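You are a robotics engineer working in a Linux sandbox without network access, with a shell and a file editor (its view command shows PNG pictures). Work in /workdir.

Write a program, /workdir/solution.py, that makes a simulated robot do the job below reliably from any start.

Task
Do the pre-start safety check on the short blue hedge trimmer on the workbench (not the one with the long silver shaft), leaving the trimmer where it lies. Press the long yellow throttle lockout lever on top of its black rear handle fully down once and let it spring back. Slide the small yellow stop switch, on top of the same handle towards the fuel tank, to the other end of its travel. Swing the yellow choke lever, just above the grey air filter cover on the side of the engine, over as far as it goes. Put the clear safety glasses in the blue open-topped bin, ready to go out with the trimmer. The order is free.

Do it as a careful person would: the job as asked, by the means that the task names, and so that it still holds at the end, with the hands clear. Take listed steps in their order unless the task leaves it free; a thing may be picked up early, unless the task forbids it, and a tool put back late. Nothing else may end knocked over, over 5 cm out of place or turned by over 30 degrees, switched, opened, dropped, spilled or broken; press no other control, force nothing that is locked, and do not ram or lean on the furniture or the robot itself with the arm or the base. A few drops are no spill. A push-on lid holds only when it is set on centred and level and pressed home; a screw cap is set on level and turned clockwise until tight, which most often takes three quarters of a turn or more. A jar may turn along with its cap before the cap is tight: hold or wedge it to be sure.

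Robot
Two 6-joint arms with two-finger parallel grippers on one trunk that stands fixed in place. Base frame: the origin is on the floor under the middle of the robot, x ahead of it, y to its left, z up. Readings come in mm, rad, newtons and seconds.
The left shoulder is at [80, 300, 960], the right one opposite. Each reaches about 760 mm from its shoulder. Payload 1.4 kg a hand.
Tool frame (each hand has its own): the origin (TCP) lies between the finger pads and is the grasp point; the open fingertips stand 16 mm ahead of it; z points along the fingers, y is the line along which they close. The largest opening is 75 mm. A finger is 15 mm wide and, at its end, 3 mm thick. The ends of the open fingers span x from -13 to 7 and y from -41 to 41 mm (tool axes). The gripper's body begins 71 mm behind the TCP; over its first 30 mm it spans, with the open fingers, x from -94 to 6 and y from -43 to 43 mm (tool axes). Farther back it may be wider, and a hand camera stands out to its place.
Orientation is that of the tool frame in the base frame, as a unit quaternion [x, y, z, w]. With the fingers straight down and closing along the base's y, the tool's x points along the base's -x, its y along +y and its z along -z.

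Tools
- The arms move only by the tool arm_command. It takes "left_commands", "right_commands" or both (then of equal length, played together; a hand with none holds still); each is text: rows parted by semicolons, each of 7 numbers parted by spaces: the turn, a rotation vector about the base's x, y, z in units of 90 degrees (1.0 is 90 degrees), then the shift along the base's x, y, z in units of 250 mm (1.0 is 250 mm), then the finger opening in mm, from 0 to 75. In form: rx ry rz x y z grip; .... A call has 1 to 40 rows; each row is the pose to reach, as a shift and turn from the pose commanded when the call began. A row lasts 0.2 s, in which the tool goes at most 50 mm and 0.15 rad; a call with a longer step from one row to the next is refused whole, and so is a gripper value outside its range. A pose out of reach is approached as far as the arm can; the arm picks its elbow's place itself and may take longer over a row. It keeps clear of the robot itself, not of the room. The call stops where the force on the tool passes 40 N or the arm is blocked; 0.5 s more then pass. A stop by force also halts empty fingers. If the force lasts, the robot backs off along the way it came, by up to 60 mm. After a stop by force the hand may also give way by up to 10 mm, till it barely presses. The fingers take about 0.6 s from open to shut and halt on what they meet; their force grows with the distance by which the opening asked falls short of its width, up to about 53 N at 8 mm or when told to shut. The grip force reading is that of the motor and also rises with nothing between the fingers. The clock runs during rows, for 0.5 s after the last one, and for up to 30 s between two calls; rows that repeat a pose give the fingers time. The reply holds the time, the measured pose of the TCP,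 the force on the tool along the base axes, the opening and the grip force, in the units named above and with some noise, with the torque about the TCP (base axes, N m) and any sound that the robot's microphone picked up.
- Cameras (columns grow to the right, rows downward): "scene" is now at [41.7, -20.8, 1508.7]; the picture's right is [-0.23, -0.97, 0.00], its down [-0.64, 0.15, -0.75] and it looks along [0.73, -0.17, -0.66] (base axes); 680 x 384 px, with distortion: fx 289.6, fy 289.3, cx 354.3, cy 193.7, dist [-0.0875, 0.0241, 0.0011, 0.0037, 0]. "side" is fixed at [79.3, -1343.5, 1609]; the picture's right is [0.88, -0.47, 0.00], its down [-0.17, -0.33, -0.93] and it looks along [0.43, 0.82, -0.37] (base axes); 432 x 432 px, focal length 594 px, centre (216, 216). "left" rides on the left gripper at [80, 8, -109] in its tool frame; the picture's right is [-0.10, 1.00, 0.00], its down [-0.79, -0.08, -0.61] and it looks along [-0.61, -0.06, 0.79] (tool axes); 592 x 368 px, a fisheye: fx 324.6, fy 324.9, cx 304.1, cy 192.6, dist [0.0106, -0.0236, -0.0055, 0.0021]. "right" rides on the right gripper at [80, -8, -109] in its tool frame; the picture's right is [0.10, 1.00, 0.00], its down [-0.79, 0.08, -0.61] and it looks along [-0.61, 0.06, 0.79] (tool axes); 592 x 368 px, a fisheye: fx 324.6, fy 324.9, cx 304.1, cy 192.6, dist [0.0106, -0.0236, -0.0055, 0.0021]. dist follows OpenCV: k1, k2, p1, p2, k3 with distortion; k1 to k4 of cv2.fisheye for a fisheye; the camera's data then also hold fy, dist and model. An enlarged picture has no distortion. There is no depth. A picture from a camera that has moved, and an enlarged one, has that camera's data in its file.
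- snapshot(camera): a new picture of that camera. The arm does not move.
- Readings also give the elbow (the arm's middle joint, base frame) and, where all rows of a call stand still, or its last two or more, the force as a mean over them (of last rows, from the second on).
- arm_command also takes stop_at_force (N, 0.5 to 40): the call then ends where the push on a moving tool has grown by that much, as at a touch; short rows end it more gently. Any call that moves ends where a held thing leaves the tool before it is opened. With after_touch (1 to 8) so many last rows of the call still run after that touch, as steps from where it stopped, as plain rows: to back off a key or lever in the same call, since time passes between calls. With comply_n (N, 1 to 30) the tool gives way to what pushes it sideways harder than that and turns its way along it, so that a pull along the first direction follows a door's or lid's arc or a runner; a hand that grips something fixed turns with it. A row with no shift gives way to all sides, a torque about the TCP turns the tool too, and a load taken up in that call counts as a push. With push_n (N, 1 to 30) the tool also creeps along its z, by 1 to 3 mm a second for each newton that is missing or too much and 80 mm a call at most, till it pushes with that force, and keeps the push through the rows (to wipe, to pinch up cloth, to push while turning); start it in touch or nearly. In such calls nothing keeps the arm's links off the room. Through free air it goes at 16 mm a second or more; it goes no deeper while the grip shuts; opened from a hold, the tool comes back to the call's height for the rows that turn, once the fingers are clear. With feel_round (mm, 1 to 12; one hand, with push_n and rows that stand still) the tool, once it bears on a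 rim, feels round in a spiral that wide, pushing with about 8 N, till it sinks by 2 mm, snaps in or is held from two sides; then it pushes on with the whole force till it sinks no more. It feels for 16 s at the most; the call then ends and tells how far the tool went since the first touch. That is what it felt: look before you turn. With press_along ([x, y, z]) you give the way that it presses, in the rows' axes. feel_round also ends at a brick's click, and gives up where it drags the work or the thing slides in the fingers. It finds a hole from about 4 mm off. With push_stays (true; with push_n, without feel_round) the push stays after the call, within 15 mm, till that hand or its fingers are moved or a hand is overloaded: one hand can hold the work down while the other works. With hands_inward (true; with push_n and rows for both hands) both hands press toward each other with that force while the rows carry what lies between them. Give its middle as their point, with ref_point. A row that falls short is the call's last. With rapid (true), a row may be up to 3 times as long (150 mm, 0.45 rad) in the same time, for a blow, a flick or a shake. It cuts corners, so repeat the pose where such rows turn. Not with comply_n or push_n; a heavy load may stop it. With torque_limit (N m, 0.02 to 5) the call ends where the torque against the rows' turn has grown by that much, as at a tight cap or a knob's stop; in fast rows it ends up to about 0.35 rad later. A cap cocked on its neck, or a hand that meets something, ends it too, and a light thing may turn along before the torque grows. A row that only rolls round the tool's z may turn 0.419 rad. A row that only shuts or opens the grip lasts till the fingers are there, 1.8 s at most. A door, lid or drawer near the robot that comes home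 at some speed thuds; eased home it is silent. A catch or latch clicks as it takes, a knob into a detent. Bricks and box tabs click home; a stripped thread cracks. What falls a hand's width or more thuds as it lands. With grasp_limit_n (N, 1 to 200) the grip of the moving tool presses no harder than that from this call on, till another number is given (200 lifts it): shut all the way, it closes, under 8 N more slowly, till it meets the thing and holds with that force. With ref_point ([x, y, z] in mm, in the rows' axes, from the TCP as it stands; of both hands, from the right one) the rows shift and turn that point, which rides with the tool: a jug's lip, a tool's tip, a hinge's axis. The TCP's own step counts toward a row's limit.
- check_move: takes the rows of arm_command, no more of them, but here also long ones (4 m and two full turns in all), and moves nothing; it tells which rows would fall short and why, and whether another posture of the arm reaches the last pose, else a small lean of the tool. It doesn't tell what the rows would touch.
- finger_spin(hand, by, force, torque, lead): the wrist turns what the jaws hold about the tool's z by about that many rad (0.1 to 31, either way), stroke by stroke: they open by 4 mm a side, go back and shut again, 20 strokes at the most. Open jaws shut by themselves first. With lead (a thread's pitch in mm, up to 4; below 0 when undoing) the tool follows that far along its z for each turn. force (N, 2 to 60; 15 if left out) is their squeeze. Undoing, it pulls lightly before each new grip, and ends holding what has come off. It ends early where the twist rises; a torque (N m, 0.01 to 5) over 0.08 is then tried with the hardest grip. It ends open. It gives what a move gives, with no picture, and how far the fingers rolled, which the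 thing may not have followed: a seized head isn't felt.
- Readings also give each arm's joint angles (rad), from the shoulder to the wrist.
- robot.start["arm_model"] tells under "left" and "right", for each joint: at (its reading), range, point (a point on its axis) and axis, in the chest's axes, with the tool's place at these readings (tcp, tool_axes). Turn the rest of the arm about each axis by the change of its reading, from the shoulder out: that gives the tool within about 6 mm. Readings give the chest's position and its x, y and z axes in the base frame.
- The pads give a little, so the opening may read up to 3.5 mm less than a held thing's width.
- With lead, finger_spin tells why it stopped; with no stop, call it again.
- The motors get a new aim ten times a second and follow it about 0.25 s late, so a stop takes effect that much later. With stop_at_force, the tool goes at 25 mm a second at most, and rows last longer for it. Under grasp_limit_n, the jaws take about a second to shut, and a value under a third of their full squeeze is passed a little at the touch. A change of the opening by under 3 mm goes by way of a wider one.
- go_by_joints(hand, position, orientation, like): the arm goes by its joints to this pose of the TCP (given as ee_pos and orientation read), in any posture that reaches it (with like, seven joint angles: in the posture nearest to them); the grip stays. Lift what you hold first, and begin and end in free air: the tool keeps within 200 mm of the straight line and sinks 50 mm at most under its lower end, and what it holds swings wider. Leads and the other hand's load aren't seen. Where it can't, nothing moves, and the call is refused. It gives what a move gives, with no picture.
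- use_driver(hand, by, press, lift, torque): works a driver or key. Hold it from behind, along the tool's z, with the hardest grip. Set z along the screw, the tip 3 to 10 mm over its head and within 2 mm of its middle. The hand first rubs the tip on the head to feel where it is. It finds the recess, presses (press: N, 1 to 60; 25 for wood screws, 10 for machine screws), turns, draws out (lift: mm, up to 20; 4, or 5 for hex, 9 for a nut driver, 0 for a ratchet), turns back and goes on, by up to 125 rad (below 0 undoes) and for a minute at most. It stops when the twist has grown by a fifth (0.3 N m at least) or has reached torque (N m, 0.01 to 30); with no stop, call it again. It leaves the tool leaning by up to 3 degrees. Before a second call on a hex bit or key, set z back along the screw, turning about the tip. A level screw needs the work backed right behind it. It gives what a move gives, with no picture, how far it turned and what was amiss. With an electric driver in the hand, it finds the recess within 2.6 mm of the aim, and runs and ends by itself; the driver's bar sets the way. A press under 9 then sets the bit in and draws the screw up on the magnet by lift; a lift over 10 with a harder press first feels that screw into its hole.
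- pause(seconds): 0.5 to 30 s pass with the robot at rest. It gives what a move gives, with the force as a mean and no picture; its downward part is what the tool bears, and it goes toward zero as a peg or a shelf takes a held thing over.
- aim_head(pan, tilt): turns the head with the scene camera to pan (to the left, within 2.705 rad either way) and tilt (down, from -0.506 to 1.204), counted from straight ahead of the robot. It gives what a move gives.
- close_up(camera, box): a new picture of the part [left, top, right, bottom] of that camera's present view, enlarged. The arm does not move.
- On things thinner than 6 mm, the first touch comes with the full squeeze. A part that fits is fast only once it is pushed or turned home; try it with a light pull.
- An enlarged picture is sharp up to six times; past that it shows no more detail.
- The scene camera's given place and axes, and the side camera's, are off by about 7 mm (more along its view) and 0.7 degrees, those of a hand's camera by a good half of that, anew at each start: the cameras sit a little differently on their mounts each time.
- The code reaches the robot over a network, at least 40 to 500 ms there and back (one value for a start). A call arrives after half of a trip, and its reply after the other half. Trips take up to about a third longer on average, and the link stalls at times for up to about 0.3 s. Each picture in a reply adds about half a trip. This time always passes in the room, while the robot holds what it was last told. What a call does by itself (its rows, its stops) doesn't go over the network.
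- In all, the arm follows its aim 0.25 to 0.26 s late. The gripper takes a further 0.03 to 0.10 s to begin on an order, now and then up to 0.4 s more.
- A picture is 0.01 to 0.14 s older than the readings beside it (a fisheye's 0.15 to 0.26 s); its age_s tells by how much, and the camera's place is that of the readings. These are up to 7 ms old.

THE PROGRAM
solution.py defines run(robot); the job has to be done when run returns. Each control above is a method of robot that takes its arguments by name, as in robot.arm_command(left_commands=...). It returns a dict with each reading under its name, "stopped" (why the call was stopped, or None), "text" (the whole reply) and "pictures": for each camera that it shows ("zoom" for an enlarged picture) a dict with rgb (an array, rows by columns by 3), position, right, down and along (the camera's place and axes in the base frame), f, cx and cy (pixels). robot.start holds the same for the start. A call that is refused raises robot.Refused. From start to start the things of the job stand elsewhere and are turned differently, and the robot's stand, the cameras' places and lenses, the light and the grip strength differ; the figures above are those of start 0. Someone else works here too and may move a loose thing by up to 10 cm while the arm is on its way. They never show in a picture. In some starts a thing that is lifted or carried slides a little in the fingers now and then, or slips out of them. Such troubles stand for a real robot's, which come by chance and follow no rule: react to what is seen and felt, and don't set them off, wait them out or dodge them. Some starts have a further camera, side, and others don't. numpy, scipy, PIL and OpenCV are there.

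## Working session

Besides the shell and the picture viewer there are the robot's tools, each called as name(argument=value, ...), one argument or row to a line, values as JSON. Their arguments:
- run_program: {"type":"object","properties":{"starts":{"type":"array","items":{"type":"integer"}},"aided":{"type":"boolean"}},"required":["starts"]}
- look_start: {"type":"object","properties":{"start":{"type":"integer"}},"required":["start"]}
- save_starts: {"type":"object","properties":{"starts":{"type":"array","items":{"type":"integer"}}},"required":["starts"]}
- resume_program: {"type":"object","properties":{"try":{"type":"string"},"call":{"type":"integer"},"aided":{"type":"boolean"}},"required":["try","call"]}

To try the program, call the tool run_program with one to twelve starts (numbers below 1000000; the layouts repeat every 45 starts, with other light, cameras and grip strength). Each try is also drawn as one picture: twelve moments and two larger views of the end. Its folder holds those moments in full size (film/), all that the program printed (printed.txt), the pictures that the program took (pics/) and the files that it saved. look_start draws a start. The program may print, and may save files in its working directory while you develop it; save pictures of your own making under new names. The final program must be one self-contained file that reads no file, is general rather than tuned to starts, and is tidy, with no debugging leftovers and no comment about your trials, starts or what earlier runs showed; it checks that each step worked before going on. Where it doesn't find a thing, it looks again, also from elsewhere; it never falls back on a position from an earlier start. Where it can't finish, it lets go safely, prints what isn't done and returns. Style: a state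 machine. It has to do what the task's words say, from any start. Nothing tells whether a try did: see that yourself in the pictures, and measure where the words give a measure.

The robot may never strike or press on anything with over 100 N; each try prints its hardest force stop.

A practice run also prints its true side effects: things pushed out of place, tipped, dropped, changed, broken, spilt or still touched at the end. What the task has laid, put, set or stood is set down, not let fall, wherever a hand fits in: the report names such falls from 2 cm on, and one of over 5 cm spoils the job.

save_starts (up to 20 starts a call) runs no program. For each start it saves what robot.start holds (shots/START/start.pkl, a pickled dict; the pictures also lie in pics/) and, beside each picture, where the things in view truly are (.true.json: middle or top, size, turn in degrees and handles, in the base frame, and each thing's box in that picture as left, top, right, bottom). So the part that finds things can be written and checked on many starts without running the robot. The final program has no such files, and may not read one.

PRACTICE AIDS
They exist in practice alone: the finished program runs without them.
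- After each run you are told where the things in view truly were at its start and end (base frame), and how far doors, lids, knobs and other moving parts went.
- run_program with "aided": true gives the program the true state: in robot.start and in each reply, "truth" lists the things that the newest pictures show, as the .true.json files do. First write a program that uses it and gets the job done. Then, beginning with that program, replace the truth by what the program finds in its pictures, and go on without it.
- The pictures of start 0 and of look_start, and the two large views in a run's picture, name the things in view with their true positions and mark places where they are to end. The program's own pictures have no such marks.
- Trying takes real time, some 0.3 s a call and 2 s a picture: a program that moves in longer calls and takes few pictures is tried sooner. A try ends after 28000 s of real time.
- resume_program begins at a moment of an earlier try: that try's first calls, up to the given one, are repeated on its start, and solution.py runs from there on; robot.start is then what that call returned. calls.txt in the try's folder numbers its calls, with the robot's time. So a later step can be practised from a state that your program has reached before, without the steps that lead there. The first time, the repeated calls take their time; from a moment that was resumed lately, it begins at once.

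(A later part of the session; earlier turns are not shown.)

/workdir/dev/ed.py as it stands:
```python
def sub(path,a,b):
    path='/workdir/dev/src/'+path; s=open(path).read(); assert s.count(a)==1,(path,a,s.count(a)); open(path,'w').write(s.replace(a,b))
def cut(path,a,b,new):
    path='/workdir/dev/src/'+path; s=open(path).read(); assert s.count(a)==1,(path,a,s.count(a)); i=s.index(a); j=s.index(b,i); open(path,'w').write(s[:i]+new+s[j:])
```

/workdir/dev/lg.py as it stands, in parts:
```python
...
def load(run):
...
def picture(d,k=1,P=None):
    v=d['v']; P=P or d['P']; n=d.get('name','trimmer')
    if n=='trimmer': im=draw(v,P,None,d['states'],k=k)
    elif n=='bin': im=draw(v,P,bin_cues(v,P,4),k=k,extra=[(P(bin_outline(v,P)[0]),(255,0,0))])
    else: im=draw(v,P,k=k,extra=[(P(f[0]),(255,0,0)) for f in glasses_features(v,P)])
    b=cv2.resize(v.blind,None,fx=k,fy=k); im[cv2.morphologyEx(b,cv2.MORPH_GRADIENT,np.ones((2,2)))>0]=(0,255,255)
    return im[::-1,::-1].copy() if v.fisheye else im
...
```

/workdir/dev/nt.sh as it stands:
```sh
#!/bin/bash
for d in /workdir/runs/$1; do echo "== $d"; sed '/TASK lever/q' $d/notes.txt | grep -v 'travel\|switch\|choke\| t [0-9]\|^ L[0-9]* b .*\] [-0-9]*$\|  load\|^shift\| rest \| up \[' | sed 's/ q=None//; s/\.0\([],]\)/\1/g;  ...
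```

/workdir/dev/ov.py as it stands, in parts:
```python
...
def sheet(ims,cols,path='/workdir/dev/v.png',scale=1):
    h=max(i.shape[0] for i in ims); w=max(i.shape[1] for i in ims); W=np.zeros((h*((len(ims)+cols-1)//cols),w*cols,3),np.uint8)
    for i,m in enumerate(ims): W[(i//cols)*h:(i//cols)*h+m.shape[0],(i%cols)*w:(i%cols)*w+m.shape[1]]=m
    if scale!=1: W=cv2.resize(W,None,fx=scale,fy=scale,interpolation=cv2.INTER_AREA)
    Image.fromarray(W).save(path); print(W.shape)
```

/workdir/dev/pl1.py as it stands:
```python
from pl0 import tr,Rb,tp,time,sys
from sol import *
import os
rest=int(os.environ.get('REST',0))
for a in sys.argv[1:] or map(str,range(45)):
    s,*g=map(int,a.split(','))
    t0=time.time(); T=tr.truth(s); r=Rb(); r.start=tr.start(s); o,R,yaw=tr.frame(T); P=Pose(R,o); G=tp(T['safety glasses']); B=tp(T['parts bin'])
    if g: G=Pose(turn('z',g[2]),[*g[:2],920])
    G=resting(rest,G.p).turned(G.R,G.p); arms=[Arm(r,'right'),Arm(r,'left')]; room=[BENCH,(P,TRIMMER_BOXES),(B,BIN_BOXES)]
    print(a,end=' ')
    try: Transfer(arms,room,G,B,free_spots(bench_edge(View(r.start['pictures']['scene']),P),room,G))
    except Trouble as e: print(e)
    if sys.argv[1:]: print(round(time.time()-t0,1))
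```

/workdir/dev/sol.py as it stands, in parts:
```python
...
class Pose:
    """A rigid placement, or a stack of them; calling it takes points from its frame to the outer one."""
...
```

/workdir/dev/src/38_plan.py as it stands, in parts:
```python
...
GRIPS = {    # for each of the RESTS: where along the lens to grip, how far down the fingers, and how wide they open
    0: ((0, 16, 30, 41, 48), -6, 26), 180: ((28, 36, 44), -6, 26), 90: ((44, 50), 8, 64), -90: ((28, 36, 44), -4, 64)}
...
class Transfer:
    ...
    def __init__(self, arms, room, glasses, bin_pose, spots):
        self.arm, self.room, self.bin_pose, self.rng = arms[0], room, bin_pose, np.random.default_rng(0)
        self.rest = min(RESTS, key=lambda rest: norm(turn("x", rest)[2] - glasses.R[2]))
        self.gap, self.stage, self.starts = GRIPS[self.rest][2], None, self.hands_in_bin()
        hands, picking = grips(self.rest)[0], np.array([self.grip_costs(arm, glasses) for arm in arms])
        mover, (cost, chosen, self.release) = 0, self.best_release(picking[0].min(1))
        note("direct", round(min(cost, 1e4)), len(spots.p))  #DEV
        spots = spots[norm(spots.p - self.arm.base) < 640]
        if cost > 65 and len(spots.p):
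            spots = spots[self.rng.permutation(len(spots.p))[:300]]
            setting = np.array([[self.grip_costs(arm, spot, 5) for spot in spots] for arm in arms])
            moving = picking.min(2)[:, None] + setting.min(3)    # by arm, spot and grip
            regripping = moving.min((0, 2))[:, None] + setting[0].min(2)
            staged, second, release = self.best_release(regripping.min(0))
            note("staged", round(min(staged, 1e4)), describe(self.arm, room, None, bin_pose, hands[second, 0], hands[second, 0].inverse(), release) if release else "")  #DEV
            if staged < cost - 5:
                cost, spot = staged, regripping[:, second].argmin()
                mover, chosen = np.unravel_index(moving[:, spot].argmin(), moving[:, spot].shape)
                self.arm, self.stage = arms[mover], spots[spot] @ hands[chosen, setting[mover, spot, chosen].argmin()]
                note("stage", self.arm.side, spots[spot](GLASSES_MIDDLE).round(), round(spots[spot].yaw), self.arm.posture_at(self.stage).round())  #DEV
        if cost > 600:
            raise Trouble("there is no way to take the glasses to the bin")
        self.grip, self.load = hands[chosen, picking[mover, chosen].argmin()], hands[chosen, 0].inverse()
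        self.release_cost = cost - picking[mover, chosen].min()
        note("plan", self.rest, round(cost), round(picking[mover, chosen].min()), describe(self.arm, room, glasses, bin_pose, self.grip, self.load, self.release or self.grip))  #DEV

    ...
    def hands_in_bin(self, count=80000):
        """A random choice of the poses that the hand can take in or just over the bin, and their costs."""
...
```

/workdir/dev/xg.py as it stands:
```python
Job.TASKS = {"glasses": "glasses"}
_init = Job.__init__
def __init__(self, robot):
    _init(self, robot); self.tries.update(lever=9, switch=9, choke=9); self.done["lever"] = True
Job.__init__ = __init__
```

```bash
cd /workdir/dev; python3 - <<'EOF'
from ed import *
sub('38_plan.py','''        self.gap, self.stage, self.starts = GRIPS[self.rest][2], None, self.hands_in_bin()
''','''        self.gap, self.stage = GRIPS[self.rest][2], None
        self.starts = self.hands_in_bin()
''')
EOF
./build.sh xg.py; python3 pl1.py 36 44 23 36,593,85,120 | sed 's/, / /g' | cut -c1-170
```

```text
36 edge -208.0 0.21
direct 79 791
staged 58 x=-18 dip=49 fwd=17 lean=0 q=None -> fall=11 low=1 tilt=20 roll=5 clear=10 q=[2 63 30 27 14 14]
stage right [ 582. -230.  944.] -92 [12. 36. 66. 61. 32. 97.]
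plan 0 58 24 x=17 dip=60 fwd=16 lean=30 q=[30 50 47 49 -25 -81] -> fall=19 low=0 tilt=34 roll=10 clear=11 q=[2 63 31 26 18 21]
16.8
44 edge -168.0 0.2
direct 537 486
staged 95 x=45 dip=90 fwd=30 lean=0 q=None -> fall=30 low=1 tilt=56 roll=-12 clear=2 q=[-3 56 30 40 17 -3]
stage right [ 630. -202.  944.] -139 [  1.  34.  73.  41. -36. -73.]
plan 0 95 20 x=49 dip=57 fwd=-20 lean=20 q=[9 46 55 34 -12 -41] -> fall=47 low=12 tilt=57 roll=46 clear=2 q=[-6 54 28 52 -2 85]
6.9
23 edge -220.0 0.19
direct 76 1138
staged 75 x=36 dip=79 fwd=27 lean=0 q=None -> fall=36 low=4 tilt=57 roll=-14 clear=2 q=[-10 61 30 21 -5 -17]
plan 0 76 20 x=26 dip=73 fwd=22 lean=20 q=[24 51 40 64 -9 -67] -> fall=41 low=10 tilt=50 roll=-16 clear=1 q=[-9 61 30 22 1 -17]
18.9
36,593,85,120 edge -208.0 0.21
direct 10000 1157
staged 99 x=19 dip=54 fwd=-7 lean=0 q=None -> fall=13 low=0 tilt=27 roll=8 clear=3 q=[2 63 31 25 19 20]
stage left [ 612. -125.  944.] 135 [-36.  55.  43.  31.  -7. -32.]
plan 0 99 27 x=48 dip=53 fwd=-16 lean=20 q=[-11 32 83 19 24 -5] -> fall=10 low=1 tilt=20 roll=-20 clear=-100 q=[-54 -9223372036854775808 -9223372036854775808 -92233720368
12.5/workdir/dev/sol.py:1774: RuntimeWarning: invalid value encountered in cast
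  return f"x={hand.p[0]:.0f} dip={np.degrees(np.arccos(abs(load.R[2, 0]))):.0f} fwd={load(GLASSES_MIDDLE)[0]:.0f} lean={lean:.0f} q={G and arm.posture_at(G @ hand).round().astype(int).tolist()} -> fall={rel(load(GLASSES_MIDDLE))[2] - 28:.0f} low={pts[:, 2].min() - 3:.0f} tilt={np.degrees(np.arccos((rel @ load).R[2, 2])):.0f} roll={elevation(rel.R[:, 1]):.0f} clear={clearance(room, *arm.spheres(B @ rel, 26)):.0f} q={arm.posture_at(B @ rel).round().astype(int).tolist()}"  #DEV
```

```bash
cd /workdir/dev; head -18 ../runs/035_start171/notes.txt | grep 'travel\|L4'; ls ../runs/035_start171/film | head -5 | tr '\n' ' '; sed -n '14,20p' ../runs/035_start171/calls.txt | tr '\n' ';'; python3 - <<'EOF'
from lg import *
L=load('035_start171'); d=L[4]; print(d['tr']['safety glasses']['centre'],d['tr']['safety glasses']['yaw'])
sheet([cv2.resize(picture(d,P=Pose(*d['prior'])),(494,307))],1)
EOF
```

```text
  travel left 11 [210. 360.]
  travel right 11 [210. 378.]
  travel right 17 [221. 374. 432. 339.]
  travel right 27 [ 60.  56.  22. 220.]
 L4 g 0.27 LOST j=38/13 tip=[-34  -9  70] gap=26
  travel right 29 [102.  77.  59. 224.]
00_0s.png 01_16s.png 02_27s.png 03_59s.png 04_71s.png 14 26.6 s snapshot;15 32.1 s arm_command;16 32.5 s close_up;17 51.2 s arm_command;18 51.6 s snapshot;19 59.2 s arm_command;20 60.8 s aim_head;[593.0, 85.0, 941.0] 120.0
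(307, 494, 3)
```

View /workdir/dev/v.png

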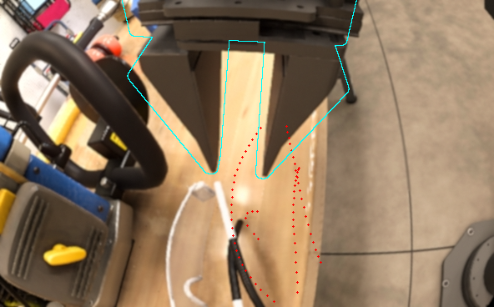

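run_program(
  starts=[126,134,171,179],
  aided=true,
)

```text
start 126: the program ran to its end; ended at 191 s after 95 calls; force stops 0; side effects: trimmer lockout was not taken as far as it goes; trimmer choke was not taken as far as it goes; picture: runs/036_start126/film.png
truly, at the start (base frame, mm): short hedge trimmer throttle lockout lever middle [740.0, 338.0, 1046.0], turned to -0.0 degrees (shut 0.0, open 9.0); short hedge trimmer stop switch middle [740.0, 279.0, 1065.0], slid to -0.0 (shut 0.0, open 11.0); short hedge trimmer choke lever middle [678.0, 67.0, 1065.0], turned to 0.0 degrees (shut 0.0, open 45.0); safety glasses middle [549.0, 10.0, 941.0], turned 103.0 degrees; parts bin middle [751.0, -378.0, 982.0], turned -146.0 degrees; safety glasses right temple middle [525.0, 9.0, 947.0], turned to -0.0 degrees (shut 0.0, open 88.0); safety glasses left temple middle [520.0, -1.0, 947.0], turned to 0.0 degrees (shut 0.0, open 88.0); short hedge trimmer primer bulb middle [682.0, 126.0, 995.0], slid to -0.0 (shut 0.0, open 6.0); short hedge trimmer filter cover knob middle [636.0, 73.0, 1023.0], turned to 0.0 degrees (shut 0.0, open 90.0); short hedge trimmer throttle trigger middle [740.0, 300.0, 1012.0], turned to -0.0 degrees (shut 0.0, open 22.0); short hedge trimmer air filter cover middle [651.0, 73.0, 1024.0], turned to 0.0 degrees (shut 0.0, open 100.0); short hedge trimmer fuel cap middle [740.0, 198.0, 1062.0], turned -90.0 degrees; short hedge trimmer starter handle middle [695.0, 163.0, 1123.0], slid to -0.0 (shut 0.0, open 450.0); short hedge trimmer middle [742.0, 154.0, 1024.0], turned -90.0 degrees
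truly, at the end (base frame, mm): short hedge trimmer throttle lockout lever middle [740.0, 338.0, 1046.0], turned to -0.0 degrees (shut 0.0, open 9.0); short hedge trimmer stop switch middle [740.0, 279.0, 1065.0], slid to -0.0 (shut 0.0, open 11.0); short hedge trimmer choke lever middle [678.0, 67.0, 1065.0], turned to 0.0 degrees (shut 0.0, open 45.0); safety glasses middle [751.0, -352.0, 944.0], turned 148.0 degrees; parts bin middle [751.0, -378.0, 982.0], turned -146.0 degrees
truly, parts that move: short hedge trimmer throttle lockout lever turns from 0 (shut) to 9 (open) degrees: -0 at the start, -0 to -0 on the way, -0 at the end; short hedge trimmer stop switch slides from 0 (shut) to 11 (open) mm: -0 at the start, -0 to -0 on the way, -0 at the end; short hedge trimmer choke lever turns from 0 (shut) to 45 (open) degrees: 0 at the start, 0 to 0 on the way, 0 at the end; safety glasses right temple turns from 0 (shut) to 88 (open) degrees: -0 at the start, -0 to 0.1 on the way, -0 at the end; safety glasses left temple turns from 0 (shut) to 88 (open) degrees: 0 at the start, 0 to 13.8 on the way, 11 at the end; short hedge trimmer primer bulb slides from 0 (shut) to 6 (open) mm: -0 at the start, -0 to -0 on the way, -0 at the end; short hedge trimmer filter cover knob turns from 0 (shut) to 90 (open) degrees: 0 at the start, 0 to 0 on the way, 0 at the end; short hedge trimmer throttle trigger turns from 0 (shut) to 22 (open) degrees: -0 at the start, -0 to -0 on the way, -0 at the end
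Trouble: the glasses could not be recognised from the hand.
The whole job is done.

start 134: the program ran to its end; ended at 271 s after 131 calls; force stops 0; side effects: trimmer lockout was not taken as far as it goes; trimmer choke was not taken as far as it goes; picture: runs/036_start134/film.png
truly, at the start (base frame, mm): short hedge trimmer throttle lockout lever middle [733.0, 320.0, 1046.0], turned to -0.0 degrees (shut 0.0, open 9.0); short hedge trimmer stop switch middle [733.0, 261.0, 1065.0], slid to -0.0 (shut 0.0, open 11.0); short hedge trimmer choke lever middle [671.0, 49.0, 1065.0], turned to 0.0 degrees (shut 0.0, open 45.0); safety glasses middle [711.0, -202.0, 941.0], turned -169.0 degrees; parts bin middle [716.0, -388.0, 982.0], turned 6.0 degrees; safety glasses right temple middle [712.0, -226.0, 947.0], turned to -0.0 degrees (shut 0.0, open 88.0); safety glasses left temple middle [722.0, -231.0, 947.0], turned to -0.0 degrees (shut 0.0, open 88.0); short hedge trimmer primer bulb middle [675.0, 108.0, 995.0], slid to -0.0 (shut 0.0, open 6.0); short hedge trimmer throttle trigger middle [733.0, 282.0, 1012.0], turned to -0.0 degrees (shut 0.0, open 22.0); short hedge trimmer filter cover knob middle [629.0, 55.0, 1023.0], turned to 0.0 degrees (shut 0.0, open 90.0); short hedge trimmer air filter cover middle [644.0, 55.0, 1024.0], turned to 0.0 degrees (shut 0.0, open 100.0); short hedge trimmer fuel cap middle [733.0, 180.0, 1062.0], turned -90.0 degrees; short hedge trimmer starter handle middle [688.0, 145.0, 1123.0], slid to -0.0 (shut 0.0, open 450.0); short hedge trimmer middle [735.0, 136.0, 1024.0], turned -90.0 degrees; short hedge trimmer spark plug boot middle [698.0, -20.0, 1036.0], turned to -0.0 degrees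 (shut 0.0, open 38.0)
truly, at the end (base frame, mm): short hedge trimmer throttle lockout lever middle [733.0, 320.0, 1046.0], turned to -0.0 degrees (shut 0.0, open 9.0); short hedge trimmer stop switch middle [733.0, 261.0, 1065.0], slid to -0.0 (shut 0.0, open 11.0); short hedge trimmer choke lever middle [671.0, 49.0, 1065.0], turned to 0.0 degrees (shut 0.0, open 45.0); safety glasses middle [664.0, -215.0, 941.0], turned -176.0 degrees; parts bin middle [716.0, -388.0, 982.0], turned 6.0 degrees
truly, parts that move: short hedge trimmer throttle lockout lever turns from 0 (shut) to 9 (open) degrees: -0 at the start, -0 to -0 on the way, -0 at the end; short hedge trimmer stop switch slides from 0 (shut) to 11 (open) mm: -0 at the start, -0 to -0 on the way, -0 at the end; short hedge trimmer choke lever turns from 0 (shut) to 45 (open) degrees: 0 at the start, 0 to 0 on the way, 0 at the end; safety glasses right temple turns from 0 (shut) to 88 (open) degrees: -0 at the start, -0 to 0.4 on the way, 0 at the end; safety glasses left temple turns from 0 (shut) to 88 (open) degrees: -0 at the start, -0 to 0.2 on the way, -0 at the end; short hedge trimmer primer bulb slides from 0 (shut) to 6 (open) mm: -0 at the start, -0 to -0 on the way, -0 at the end; short hedge trimmer throttle trigger turns from 0 (shut) to 22 (open) degrees: -0 at the start, -0 to -0 on the way, -0 at the end; short hedge trimmer filter cover knob turns from 0 (shut) to 90 (open) degrees: 0 at the start, 0 to 0 on the way, 0 at the end
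Trouble: the hand could not be lined up with the glasses.
Trouble: the hand could not be lined up with the glasses.
Trouble: the glasses could not be recognised from the hand.
Trouble: the hand could not be lined up with the glasses.
Trouble: the glasses could not be recognised from the hand.
Not done: glasses.

start 171: the program ran to its end; ended at 181 s after 75 calls; force stops 0; side effects: trimmer lockout was not taken as far as it goes; trimmer choke was not taken as far as it goes; picture: runs/036_start171/film.png
truly, at the start (base frame, mm): short hedge trimmer throttle lockout lever middle [740.0, 338.0, 1046.0], turned to -0.0 degrees (shut 0.0, open 9.0); short hedge trimmer stop switch middle [740.0, 279.0, 1065.0], slid to -0.0 (shut 0.0, open 11.0); short hedge trimmer choke lever middle [678.0, 67.0, 1065.0], turned to 0.0 degrees (shut 0.0, open 45.0); safety glasses middle [549.0, 10.0, 941.0], turned 103.0 degrees; parts bin middle [751.0, -378.0, 982.0], turned -146.0 degrees; safety glasses right temple middle [525.0, 9.0, 947.0], turned to -0.0 degrees (shut 0.0, open 88.0); safety glasses left temple middle [520.0, -1.0, 947.0], turned to 0.0 degrees (shut 0.0, open 88.0); short hedge trimmer primer bulb middle [682.0, 126.0, 995.0], slid to -0.0 (shut 0.0, open 6.0); short hedge trimmer filter cover knob middle [636.0, 73.0, 1023.0], turned to 0.0 degrees (shut 0.0, open 90.0); short hedge trimmer throttle trigger middle [740.0, 300.0, 1012.0], turned to -0.0 degrees (shut 0.0, open 22.0); short hedge trimmer air filter cover middle [651.0, 73.0, 1024.0], turned to 0.0 degrees (shut 0.0, open 100.0); short hedge trimmer fuel cap middle [740.0, 198.0, 1062.0], turned -90.0 degrees; short hedge trimmer starter handle middle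 [695.0, 163.0, 1123.0], slid to -0.0 (shut 0.0, open 450.0); short hedge trimmer middle [742.0, 154.0, 1024.0], turned -90.0 degrees
truly, at the end (base frame, mm): short hedge trimmer throttle lockout lever middle [740.0, 338.0, 1046.0], turned to -0.0 degrees (shut 0.0, open 9.0); short hedge trimmer stop switch middle [740.0, 279.0, 1065.0], slid to -0.0 (shut 0.0, open 11.0); short hedge trimmer choke lever middle [678.0, 67.0, 1065.0], turned to 0.0 degrees (shut 0.0, open 45.0); safety glasses middle [728.0, -341.0, 945.0], turned 175.0 degrees; parts bin middle [751.0, -378.0, 982.0], turned -146.0 degrees
truly, parts that move: short hedge trimmer throttle lockout lever turns from 0 (shut) to 9 (open) degrees: -0 at the start, -0 to -0 on the way, -0 at the end; short hedge trimmer stop switch slides from 0 (shut) to 11 (open) mm: -0 at the start, -0 to -0 on the way, -0 at the end; short hedge trimmer choke lever turns from 0 (shut) to 45 (open) degrees: 0 at the start, 0 to 0 on the way, 0 at the end; safety glasses right temple turns from 0 (shut) to 88 (open) degrees: -0 at the start, -0 to 1.1 on the way, 0 at the end; safety glasses left temple turns from 0 (shut) to 88 (open) degrees: 0 at the start, 0 to 78.1 on the way, 77.8 at the end; short hedge trimmer primer bulb slides from 0 (shut) to 6 (open) mm: -0 at the start, -0 to -0 on the way, -0 at the end; short hedge trimmer filter cover knob turns from 0 (shut) to 90 (open) degrees: 0 at the start, 0 to 0 on the way, 0 at the end; short hedge trimmer throttle trigger turns from 0 (shut) to 22 (open) degrees: -0 at the start, -0 to -0 on the way, -0 at the end
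The whole job is done.

start 179: the program ran to its end; ended at 185 s after 107 calls; force stops 0; side effects: trimmer lockout was not taken as far as it goes; trimmer choke was not taken as far as it goes; picture: runs/036_start179/film.png
truly, at the start (base frame, mm): short hedge trimmer throttle lockout lever middle [733.0, 320.0, 1046.0], turned to -0.0 degrees (shut 0.0, open 9.0); short hedge trimmer choke lever middle [671.0, 49.0, 1065.0], turned to 0.0 degrees (shut 0.0, open 45.0); safety glasses middle [711.0, -202.0, 941.0], turned -169.0 degrees; parts bin middle [716.0, -388.0, 982.0], turned 6.0 degrees; safety glasses right temple middle [712.0, -226.0, 947.0], turned to -0.0 degrees (shut 0.0, open 88.0); safety glasses left temple middle [722.0, -231.0, 947.0], turned to -0.0 degrees (shut 0.0, open 88.0); short hedge trimmer primer bulb middle [675.0, 108.0, 995.0], slid to -0.0 (shut 0.0, open 6.0); short hedge trimmer throttle trigger middle [733.0, 282.0, 1012.0], turned to -0.0 degrees (shut 0.0, open 22.0); short hedge trimmer filter cover knob middle [629.0, 55.0, 1023.0], turned to 0.0 degrees (shut 0.0, open 90.0); short hedge trimmer air filter cover middle [644.0, 55.0, 1024.0], turned to 0.0 degrees (shut 0.0, open 100.0); short hedge trimmer fuel cap middle [733.0, 180.0, 1062.0], turned -90.0 degrees; short hedge trimmer starter handle middle [688.0, 145.0, 1123.0], slid to -0.0 (shut 0.0, open 450.0); short hedge trimmer middle [735.0, 136.0, 1024.0], turned -90.0 degrees; short hedge trimmer spark plug boot middle [698.0, -20.0, 1036.0], turned to -0.0 degrees (shut 0.0, open 38.0)
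truly, at the end (base frame, mm): short hedge trimmer throttle lockout lever middle [733.0, 320.0, 1046.0], turned to -0.0 degrees (shut 0.0, open 9.0); short hedge trimmer choke lever middle [671.0, 49.0, 1065.0], turned to 0.0 degrees (shut 0.0, open 45.0); safety glasses middle [730.0, -349.0, 944.0], turned -45.0 degrees; parts bin middle [716.0, -388.0, 982.0], turned 6.0 degrees
truly, parts that move: short hedge trimmer throttle lockout lever turns from 0 (shut) to 9 (open) degrees: -0 at the start, -0 to -0 on the way, -0 at the end; short hedge trimmer choke lever turns from 0 (shut) to 45 (open) degrees: 0 at the start, 0 to 0 on the way, 0 at the end; safety glasses right temple turns from 0 (shut) to 88 (open) degrees: -0 at the start, -0 to 1 on the way, 0.1 at the end; safety glasses left temple turns from 0 (shut) to 88 (open) degrees: -0 at the start, -0 to 0.6 on the way, -0 at the end; short hedge trimmer primer bulb slides from 0 (shut) to 6 (open) mm: -0 at the start, -0 to -0 on the way, -0 at the end; short hedge trimmer throttle trigger turns from 0 (shut) to 22 (open) degrees: -0 at the start, -0 to -0 on the way, -0 at the end; short hedge trimmer filter cover knob turns from 0 (shut) to 90 (open) degrees: 0 at the start, 0 to 0 on the way, 0 at the end; short hedge trimmer air filter cover turns from 0 (shut) to 100 (open) degrees: 0 at the start, 0 to 0 on the way, 0 at the end
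The whole job is done.
```

```bash
cd /workdir/dev; cp -r src src_036; ./nt.sh '036_*' 75
```

```text
== /workdir/runs/036_start126
TASK glasses 1|edge -216.0 0.3|direct 74 1038|staged 67 x=-48 dip=61 lean=0 -> fall=26 low=0 tilt=42 roll=16 clear=10 q=[6 64 30 16 43 31]|stage right [ 584. -198. 945.] -62 [14. 39. 61. 56. 30. 64.]|plan 0 67 22 x=17 dip=54 lean=30 q=[29 50 49 46 -32 -82] -> fall=24 low=14 tilt=22 roll=-11 clear=4 q=[2 59 30 36 2 -12]| L4 g 0.92 j=15/4 tip=[-11 3 63]| L5 g 0.84 j=4/1 tip=[ 8 -12 40]| L6 g 0.88 j=0/0 tip=[ 10 -12 42]| L7 g 0.80 j=4/1 tip=[ 20 -24 24]| L8 g 0.74 j=1/1 tip=[ 22 -25 18]|gap 4.6| L9 g held 0.51/0.26 LOST j=25/11 tip=[36 0 7]|release [-0.8 -0.2 3.9] 4.6 [-8.7 -2.9 -2.3]|[([578 -188 954] -63 15 [914 995])|gap 0.1|TASK glasses 2|edge -216.0 0.3|direct 33 1318|plan 0 33 10 x=-40 dip=53 lean=10 q=[10 42 57 58 -37 -68] -> fall=20 low=0 tilt=32 roll=9 clear=7 q=[5 64 31 16 37 23]| L14 g 0.36 LOST j=41/7 tip=[-44 -33 38]|TROUBLE the glasses could not be recognised from the hand|TASK glasses 3|edge -212.0 0.3|direct 63 1285|plan 0 63 33 x=-49 dip=61 lean=30 q=[11 52 44 51 -33 -83] -> fall=25 low=0 tilt=41 roll=14 clear=10 q=[6 64 31 15 41 28]| L19 g 0.72 j=14/6 tip=[-45 -35 59]| L20 g 0.75 j=3/1 tip=[-43 -16 47]| L21 g 0.66 j=3/2 tip=[-50 6 22]|gap 3.2| L22 g held 0.45/0.37 LOST j=5/3 tip=[-50 -1 22]| L23 b 0.79/0.56 LOST j=34/6 tip=[ 92 -236 137]| L24 b 0.74/0.48 LOST j=27/4 tip=[ 145 -149 118]| L25 b 0.81/0.81 j=17/4 tip=[ 105 -214 157]| L26 g held 0.81/0.56 j=17/17 tip=[-51 -5 34]|re 29 f24| L27 g held 0.75/0.69 j=1/2 tip=[-52 -5 35]| L29 b 0.59/0.47 LOST j=7/1 tip=[-25 -51 218]| L30 g held 0.81/0.78 j=2/2 tip=[-53 -5 34]| L32 b 0.83/0.83 j=9/2 tip=[-39 -46 172]|re 32 f23| L33 g held 0.77/0.76 j=1/0 tip=[-53 -4 34]| L35 b 0.92/0.81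 j=5/1 tip=[-41 -49 140]|re 30 f23|release [-3. -3.7 -3.9] 3.0 [-16. -0.2 -2.8]|[([736 -336 972] -151 50 [905 1039])|gap 0.1| L36 b 0.85/0.88 j=9/1 tip=[ 40 -187 160]| pale 1330 0.71|[([751 -352 944] 148 90 [920 969])|
== /workdir/runs/036_start134
TASK glasses 1|edge -156.0 0.3|direct 686 491|staged 201 x=-50 dip=53 lean=0 -> fall=25 low=11 tilt=29 roll=24 clear=1 q=[-9 60 32 28 -33 9]|stage right [ 648. -203. 945.] -154 [ 5. 33. 77. 32. -25. -55.]|plan 0 201 19 x=49 dip=57 lean=20 q=[8 45 57 34 -12 -40] -> fall=54 low=48 tilt=25 roll=24 clear=1 q=[-3 56 28 42 3 32]| L4 g 0.90 j=17/3 tip=[97 -9 91]| L5 g 0.82 j=4/1 tip=[55 -5 40]| L6 g 0.81 j=3/1 tip=[56 -8 47]| L7 g 0.82 j=1/1 tip=[41 -5 20]|gap 4.0|release [ 2.2 0.3 -9.3] 3.9 [-5.2 0.8 0.2]|[([654 -206 959] -154 23 [919 999])|gap 0.0|TASK glasses 2|edge -156.0 0.3|direct 308 604|staged 246 x=-40 dip=48 lean=0 -> fall=25 low=12 tilt=26 roll=23 clear=1 q=[-10 62 27 32 -30 8]|stage right [ 617. -606. 945.] -132 [-31. 56. 39. 45. -32. -59.]|plan 0 246 25 x=-30 dip=45 lean=10 q=[11 55 40 38 12 25] -> fall=26 low=12 tilt=28 roll=24 clear=1 q=[-10 61 31 27 -32 10]| L12 g 0.79 j=15/3 tip=[ 9 -30 82]|TROUBLE the hand could not be lined up with the glasses|TASK glasses 3|edge -156.0 0.3|direct 316 600|staged 251 x=-40 dip=48 lean=0 -> fall=25 low=12 tilt=26 roll=22 clear=1 q=[-9 60 32 29 -29 9]|stage right [ 617. -606. 945.] -132 [-31. 56. 38. 45. -32. -58.]|plan 0 251 25 x=-30 dip=45 lean=10 q=[11 55 40 38 12 25] -> fall=18 low=6 tilt=25 roll=21 clear=-0 q=[-10 63 28 31 -29 7]| L17 g 0.82 j=17/4 tip=[ 8 -22 86]| L18 g 0.75 j=7/2 tip=[-20 -13 37]| err [-3.4 1. 7.4]| err [ 6.6 -1.5 1.2]| err [-1.7 1.4 -3.2]| L19 g 0.76 j=2/0 tip=[-19 -16 49]| L20 g 0.64 j=5/2 tip=[-38 -17 15]| err [ 5.9 -1.2 -14.5]|TROUBLE the hand could not be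 lined up with the glasses|TASK glasses 4|edge -156.0 0.3|direct 315 602|staged 259 x=-40 dip=48 lean=0 -> fall=25 low=12 tilt=26 roll=22 clear=1 q=[-9 61 29 31 -31 8]|stage right [ 618. -606. 945.] -132 [-32. 53. 47. 37. -38. -58.]|plan 0 259 27 x=-31 dip=39 lean=10 q=[12 49 56 24 15 24] -> fall=20 low=11 tilt=22 roll=21 clear=-0 q=[-10 63 28 31 -29 7]| L25 g 0.81 j=18/3 tip=[ 8 -23 88]| L26 g 0.63 j=3/2 tip=[-21 -16 44]| L27 g 0.50 LOST j=5/3 tip=[-39 -11 16]|TROUBLE the glasses could not be recognised from the hand|TASK glasses 5|edge -156.0 0.3|direct 319 600|staged 252 x=-40 dip=48 lean=0 -> fall=26 low=12 tilt=27 roll=23 clear=1 q=[-10 60 32 28 -30 10]|stage right [ 617. -606. 945.] -132 [-31. 56. 38. 45. -32. -58.]|plan 0 252 25 x=-30 dip=45 lean=10 q=[11 55 40 38 12 25] -> fall=18 low=6 tilt=25 roll=21 clear=-0 q=[-10 63 28 31 -29 7]| L32 g 0.82 j=16/3 tip=[ 9 -18 86]| L33 g 0.79 j=13/2 tip=[-17 -14 45]| L34 g 0.61 j=7/2 tip=[-46 -18 21]| err [-6.3 -1.6 37.6]|TROUBLE the hand could not be lined up with the glasses|TASK glasses 6|edge -156.0 0.3|direct 313 601|staged 256 x=-40 dip=48 lean=0 -> fall=26 low=12 tilt=27 roll=23 clear=1 q=[-10 60 32 28 -30 10]|stage right [ 617. -605. 945.] -132 [-32. 53. 46. 37. -39. -58.]|plan 0 256 28 x=-31 dip=39 lean=10 q=[12 49 55 24 14 24] -> fall=27 low=15 tilt=26 roll=25 clear=1 q=[-10 61 30 28 -32 10]| L39 g 0.79 j=18/3 tip=[ 12 -23 86]| L40 g 0.71 j=4/2 tip=[-23 -17 45]| L41 g 0.51 LOST j=10/2 tip=[-41 -6 24]|TROUBLE the glasses could not be recognised from the hand|
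== /workdir/runs/036_start171
TASK glasses 1|edge -220.0 0.3|direct 78 1139|staged 66 x=-48 dip=61 lean=0 -> fall=24 low=0 tilt=42 roll=10 clear=8 q=[6 65 31 11 40 21]|stage right [ 574. -196. 943.] -62 [14. 38. 63. 57. 30. 65.]|plan 0 66 22 x=17 dip=54 lean=30 q=[29 50 49 45 -31 -82] -> fall=24 low=12 tilt=25 roll=-11 clear=4 q=[6 61 28 34 18 -1]| L4 g 0.89 j=15/3 tip=[-11 2 64]| L5 g 0.92 j=4/1 tip=[ 11 -13 43]| L6 g 0.77 j=2/1 tip=[ 20 -25 21]|gap 9.4| L7 g held 0.67/0.42 LOST j=8/15 tip=[ 22 -14 25]|release [-0.1 0. -2.2] 4.5 [0. 0.9 3.8]|[([571 -191 954] -63 15 [914 995])|gap 0.0|TASK glasses 2|edge -216.0 0.3|direct 39 1440|plan 0 39 9 x=-48 dip=61 lean=10 q=[12 41 58 59 -31 -66] -> fall=24 low=0 tilt=43 roll=10 clear=8 q=[5 65 30 10 38 21]| L12 g 0.75 j=9/5 tip=[-39 -21 70]| L13 g 0.76 j=4/1 tip=[-39 -13 48]| L14 g 0.62 j=2/1 tip=[-48 -1 17]|gap 3.4| L15 g held 0.68/0.65 j=1/1 tip=[-52 -4 17]| L16 b 0.80/0.91 j=13/5 tip=[ 120 -205 150]| L17 g held 0.58/0.50 LOST j=5/4 tip=[-52 -10 17]|re 31 f22| L18 g held 0.68/0.57 j=5/6 tip=[-51 -9 16]| L20 b 0.47/0.63 LOST j=13/1 tip=[-30 -27 202]| L21 g held 0.62/0.57 j=1/2 tip=[-50 -10 17]| L23 b 0.82/0.88 j=14/0 tip=[-36 -26 147]|re 30 f21| L25 b 0.86/0.82 j=3/1 tip=[-41 -23 118]|re 28 f22|release [ -3.3 -0.8 -15.9] 3.8 [-12.1 -0.5 0.6]|[([717 -328 971] 173 35 [911 1032])| !! None ['right hand out of reach approached as far as the arm can: row 1 (row 1: the arm is stretched; short by 0.0 mm and 0.07 rad)']|gap 0.2| L26 b 0.85/0.87 j=12/1 tip=[ 46 -187 162]| pale 1527 0.71|[([728 -341 945] 175 0 [924 967])|
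== /workdir/runs/036_start179
TASK glasses 1|edge -160.0 0.3|direct 618 489|staged 99 x=44 dip=85 lean=0 -> fall=31 low=2 tilt=63 roll=-8 clear=1 q=[-7 56 31 36 3 -8]|stage right [ 643. -211. 944.] -139 [ 2. 38. 65. 47. -29. -73.]|plan 0 99 23 x=49 dip=61 lean=30 q=[11 47 56 32 0 -45] -> fall=27 low=23 tilt=26 roll=24 clear=-11 q=[0 53 39 42 24 52]| L4 g 0.90 j=12/4 tip=[88 -5 93]| L5 g 0.90 j=4/1 tip=[57 -6 42]| L6 g 0.82 j=6/2 tip=[38 -7 16]| L7 g 0.76 j=4/0 tip=[40 -1 19]|gap 4.3| L8 g held 0.88/0.63 j=10/16 tip=[53 -3 22]|release [-0.9 2.5 -8. ] 4.3 [1.7 0.1 3.3]|[([645 -214 949] -145 26 [917 981])|gap 0.0|TASK glasses 2|edge -160.0 0.3|direct 103 715|staged 72 x=44 dip=85 lean=0 -> fall=30 low=2 tilt=62 roll=-8 clear=2 q=[-7 56 31 36 3 -8]|stage right [ 643. -206. 944.] -137 [ 9. 43. 60. 37. -15. -32.]|plan 0 72 8 x=-0 dip=48 lean=0 q=[8 49 48 41 -4 -4] -> fall=52 low=30 tilt=43 roll=23 clear=1 q=[-3 68 27 6 42 31]| L13 g 0.85 j=9/3 tip=[ 26 -14 87]| L14 g 0.81 j=3/0 tip=[ 7 -17 48]| L15 g 0.78 j=1/1 tip=[ -8 -18 16]|gap 3.8| L16 g held 0.70/0.60 j=3/4 tip=[ -5 -19 16]|release [-2.2 -0.6 -3.7] 3.8 [-8.4 -0.9 0.3]|[([639 -199 945] -136 11 [918 973])|gap 0.0|TASK glasses 3|edge -160.0 0.3|direct 60 466|plan 0 60 18 x=45 dip=85 lean=20 q=[3 45 52 63 -1 103] -> fall=31 low=1 tilt=63 roll=-9 clear=2 q=[-6 57 30 36 6 -8]| L21 g 0.90 j=12/5 tip=[ 52 -19 93]| L22 g 0.84 j=2/0 tip=[ 50 -18 50]| L23 g 0.68 j=10/2 tip=[ 42 -14 29]| err [-0.5 -0.1 -4.5]| err [ 0.2 -0. 1.8]| L24 g 0.61 j=3/1 tip=[ 35 -13 21]|gap 5.2| L25 g held 0.81/0.56 j=18/7 tip=[ 32 -17 5]| L26 b 0.88/0.90 j=11/5 tip=[-137 40 157]| L27 g held 0.90/0.87 j=3/0 tip=[ 31 -15 5]|re 68 f41| L28 g held 0.89/0.86 j=2/2 tip=[ 30 -16 7]| L30 b 0.66/0.30 LOST j=5/0 tip=[ -9 12 211]| L31 g held 0.86/0.83 j=2/1 tip=[ 29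 -17 8]| L33 b 0.81/0.53 j=5/2 tip=[ 6 5 178]|re 62 f41| L35 b 0.99/0.23 LOST j=2/1 tip=[ 22 7 125]|release [1.4 3.5 0.2] 5.2 [-12.4 0. -2.5]|[([725 -350 985] -51 65 [908 1062])|gap 0.1| L36 b 0.81/0.98 j=14/2 tip=[-113 28 186]| pale 1295 0.6|[([730 -349 944] -45 90 [920 969])|
```

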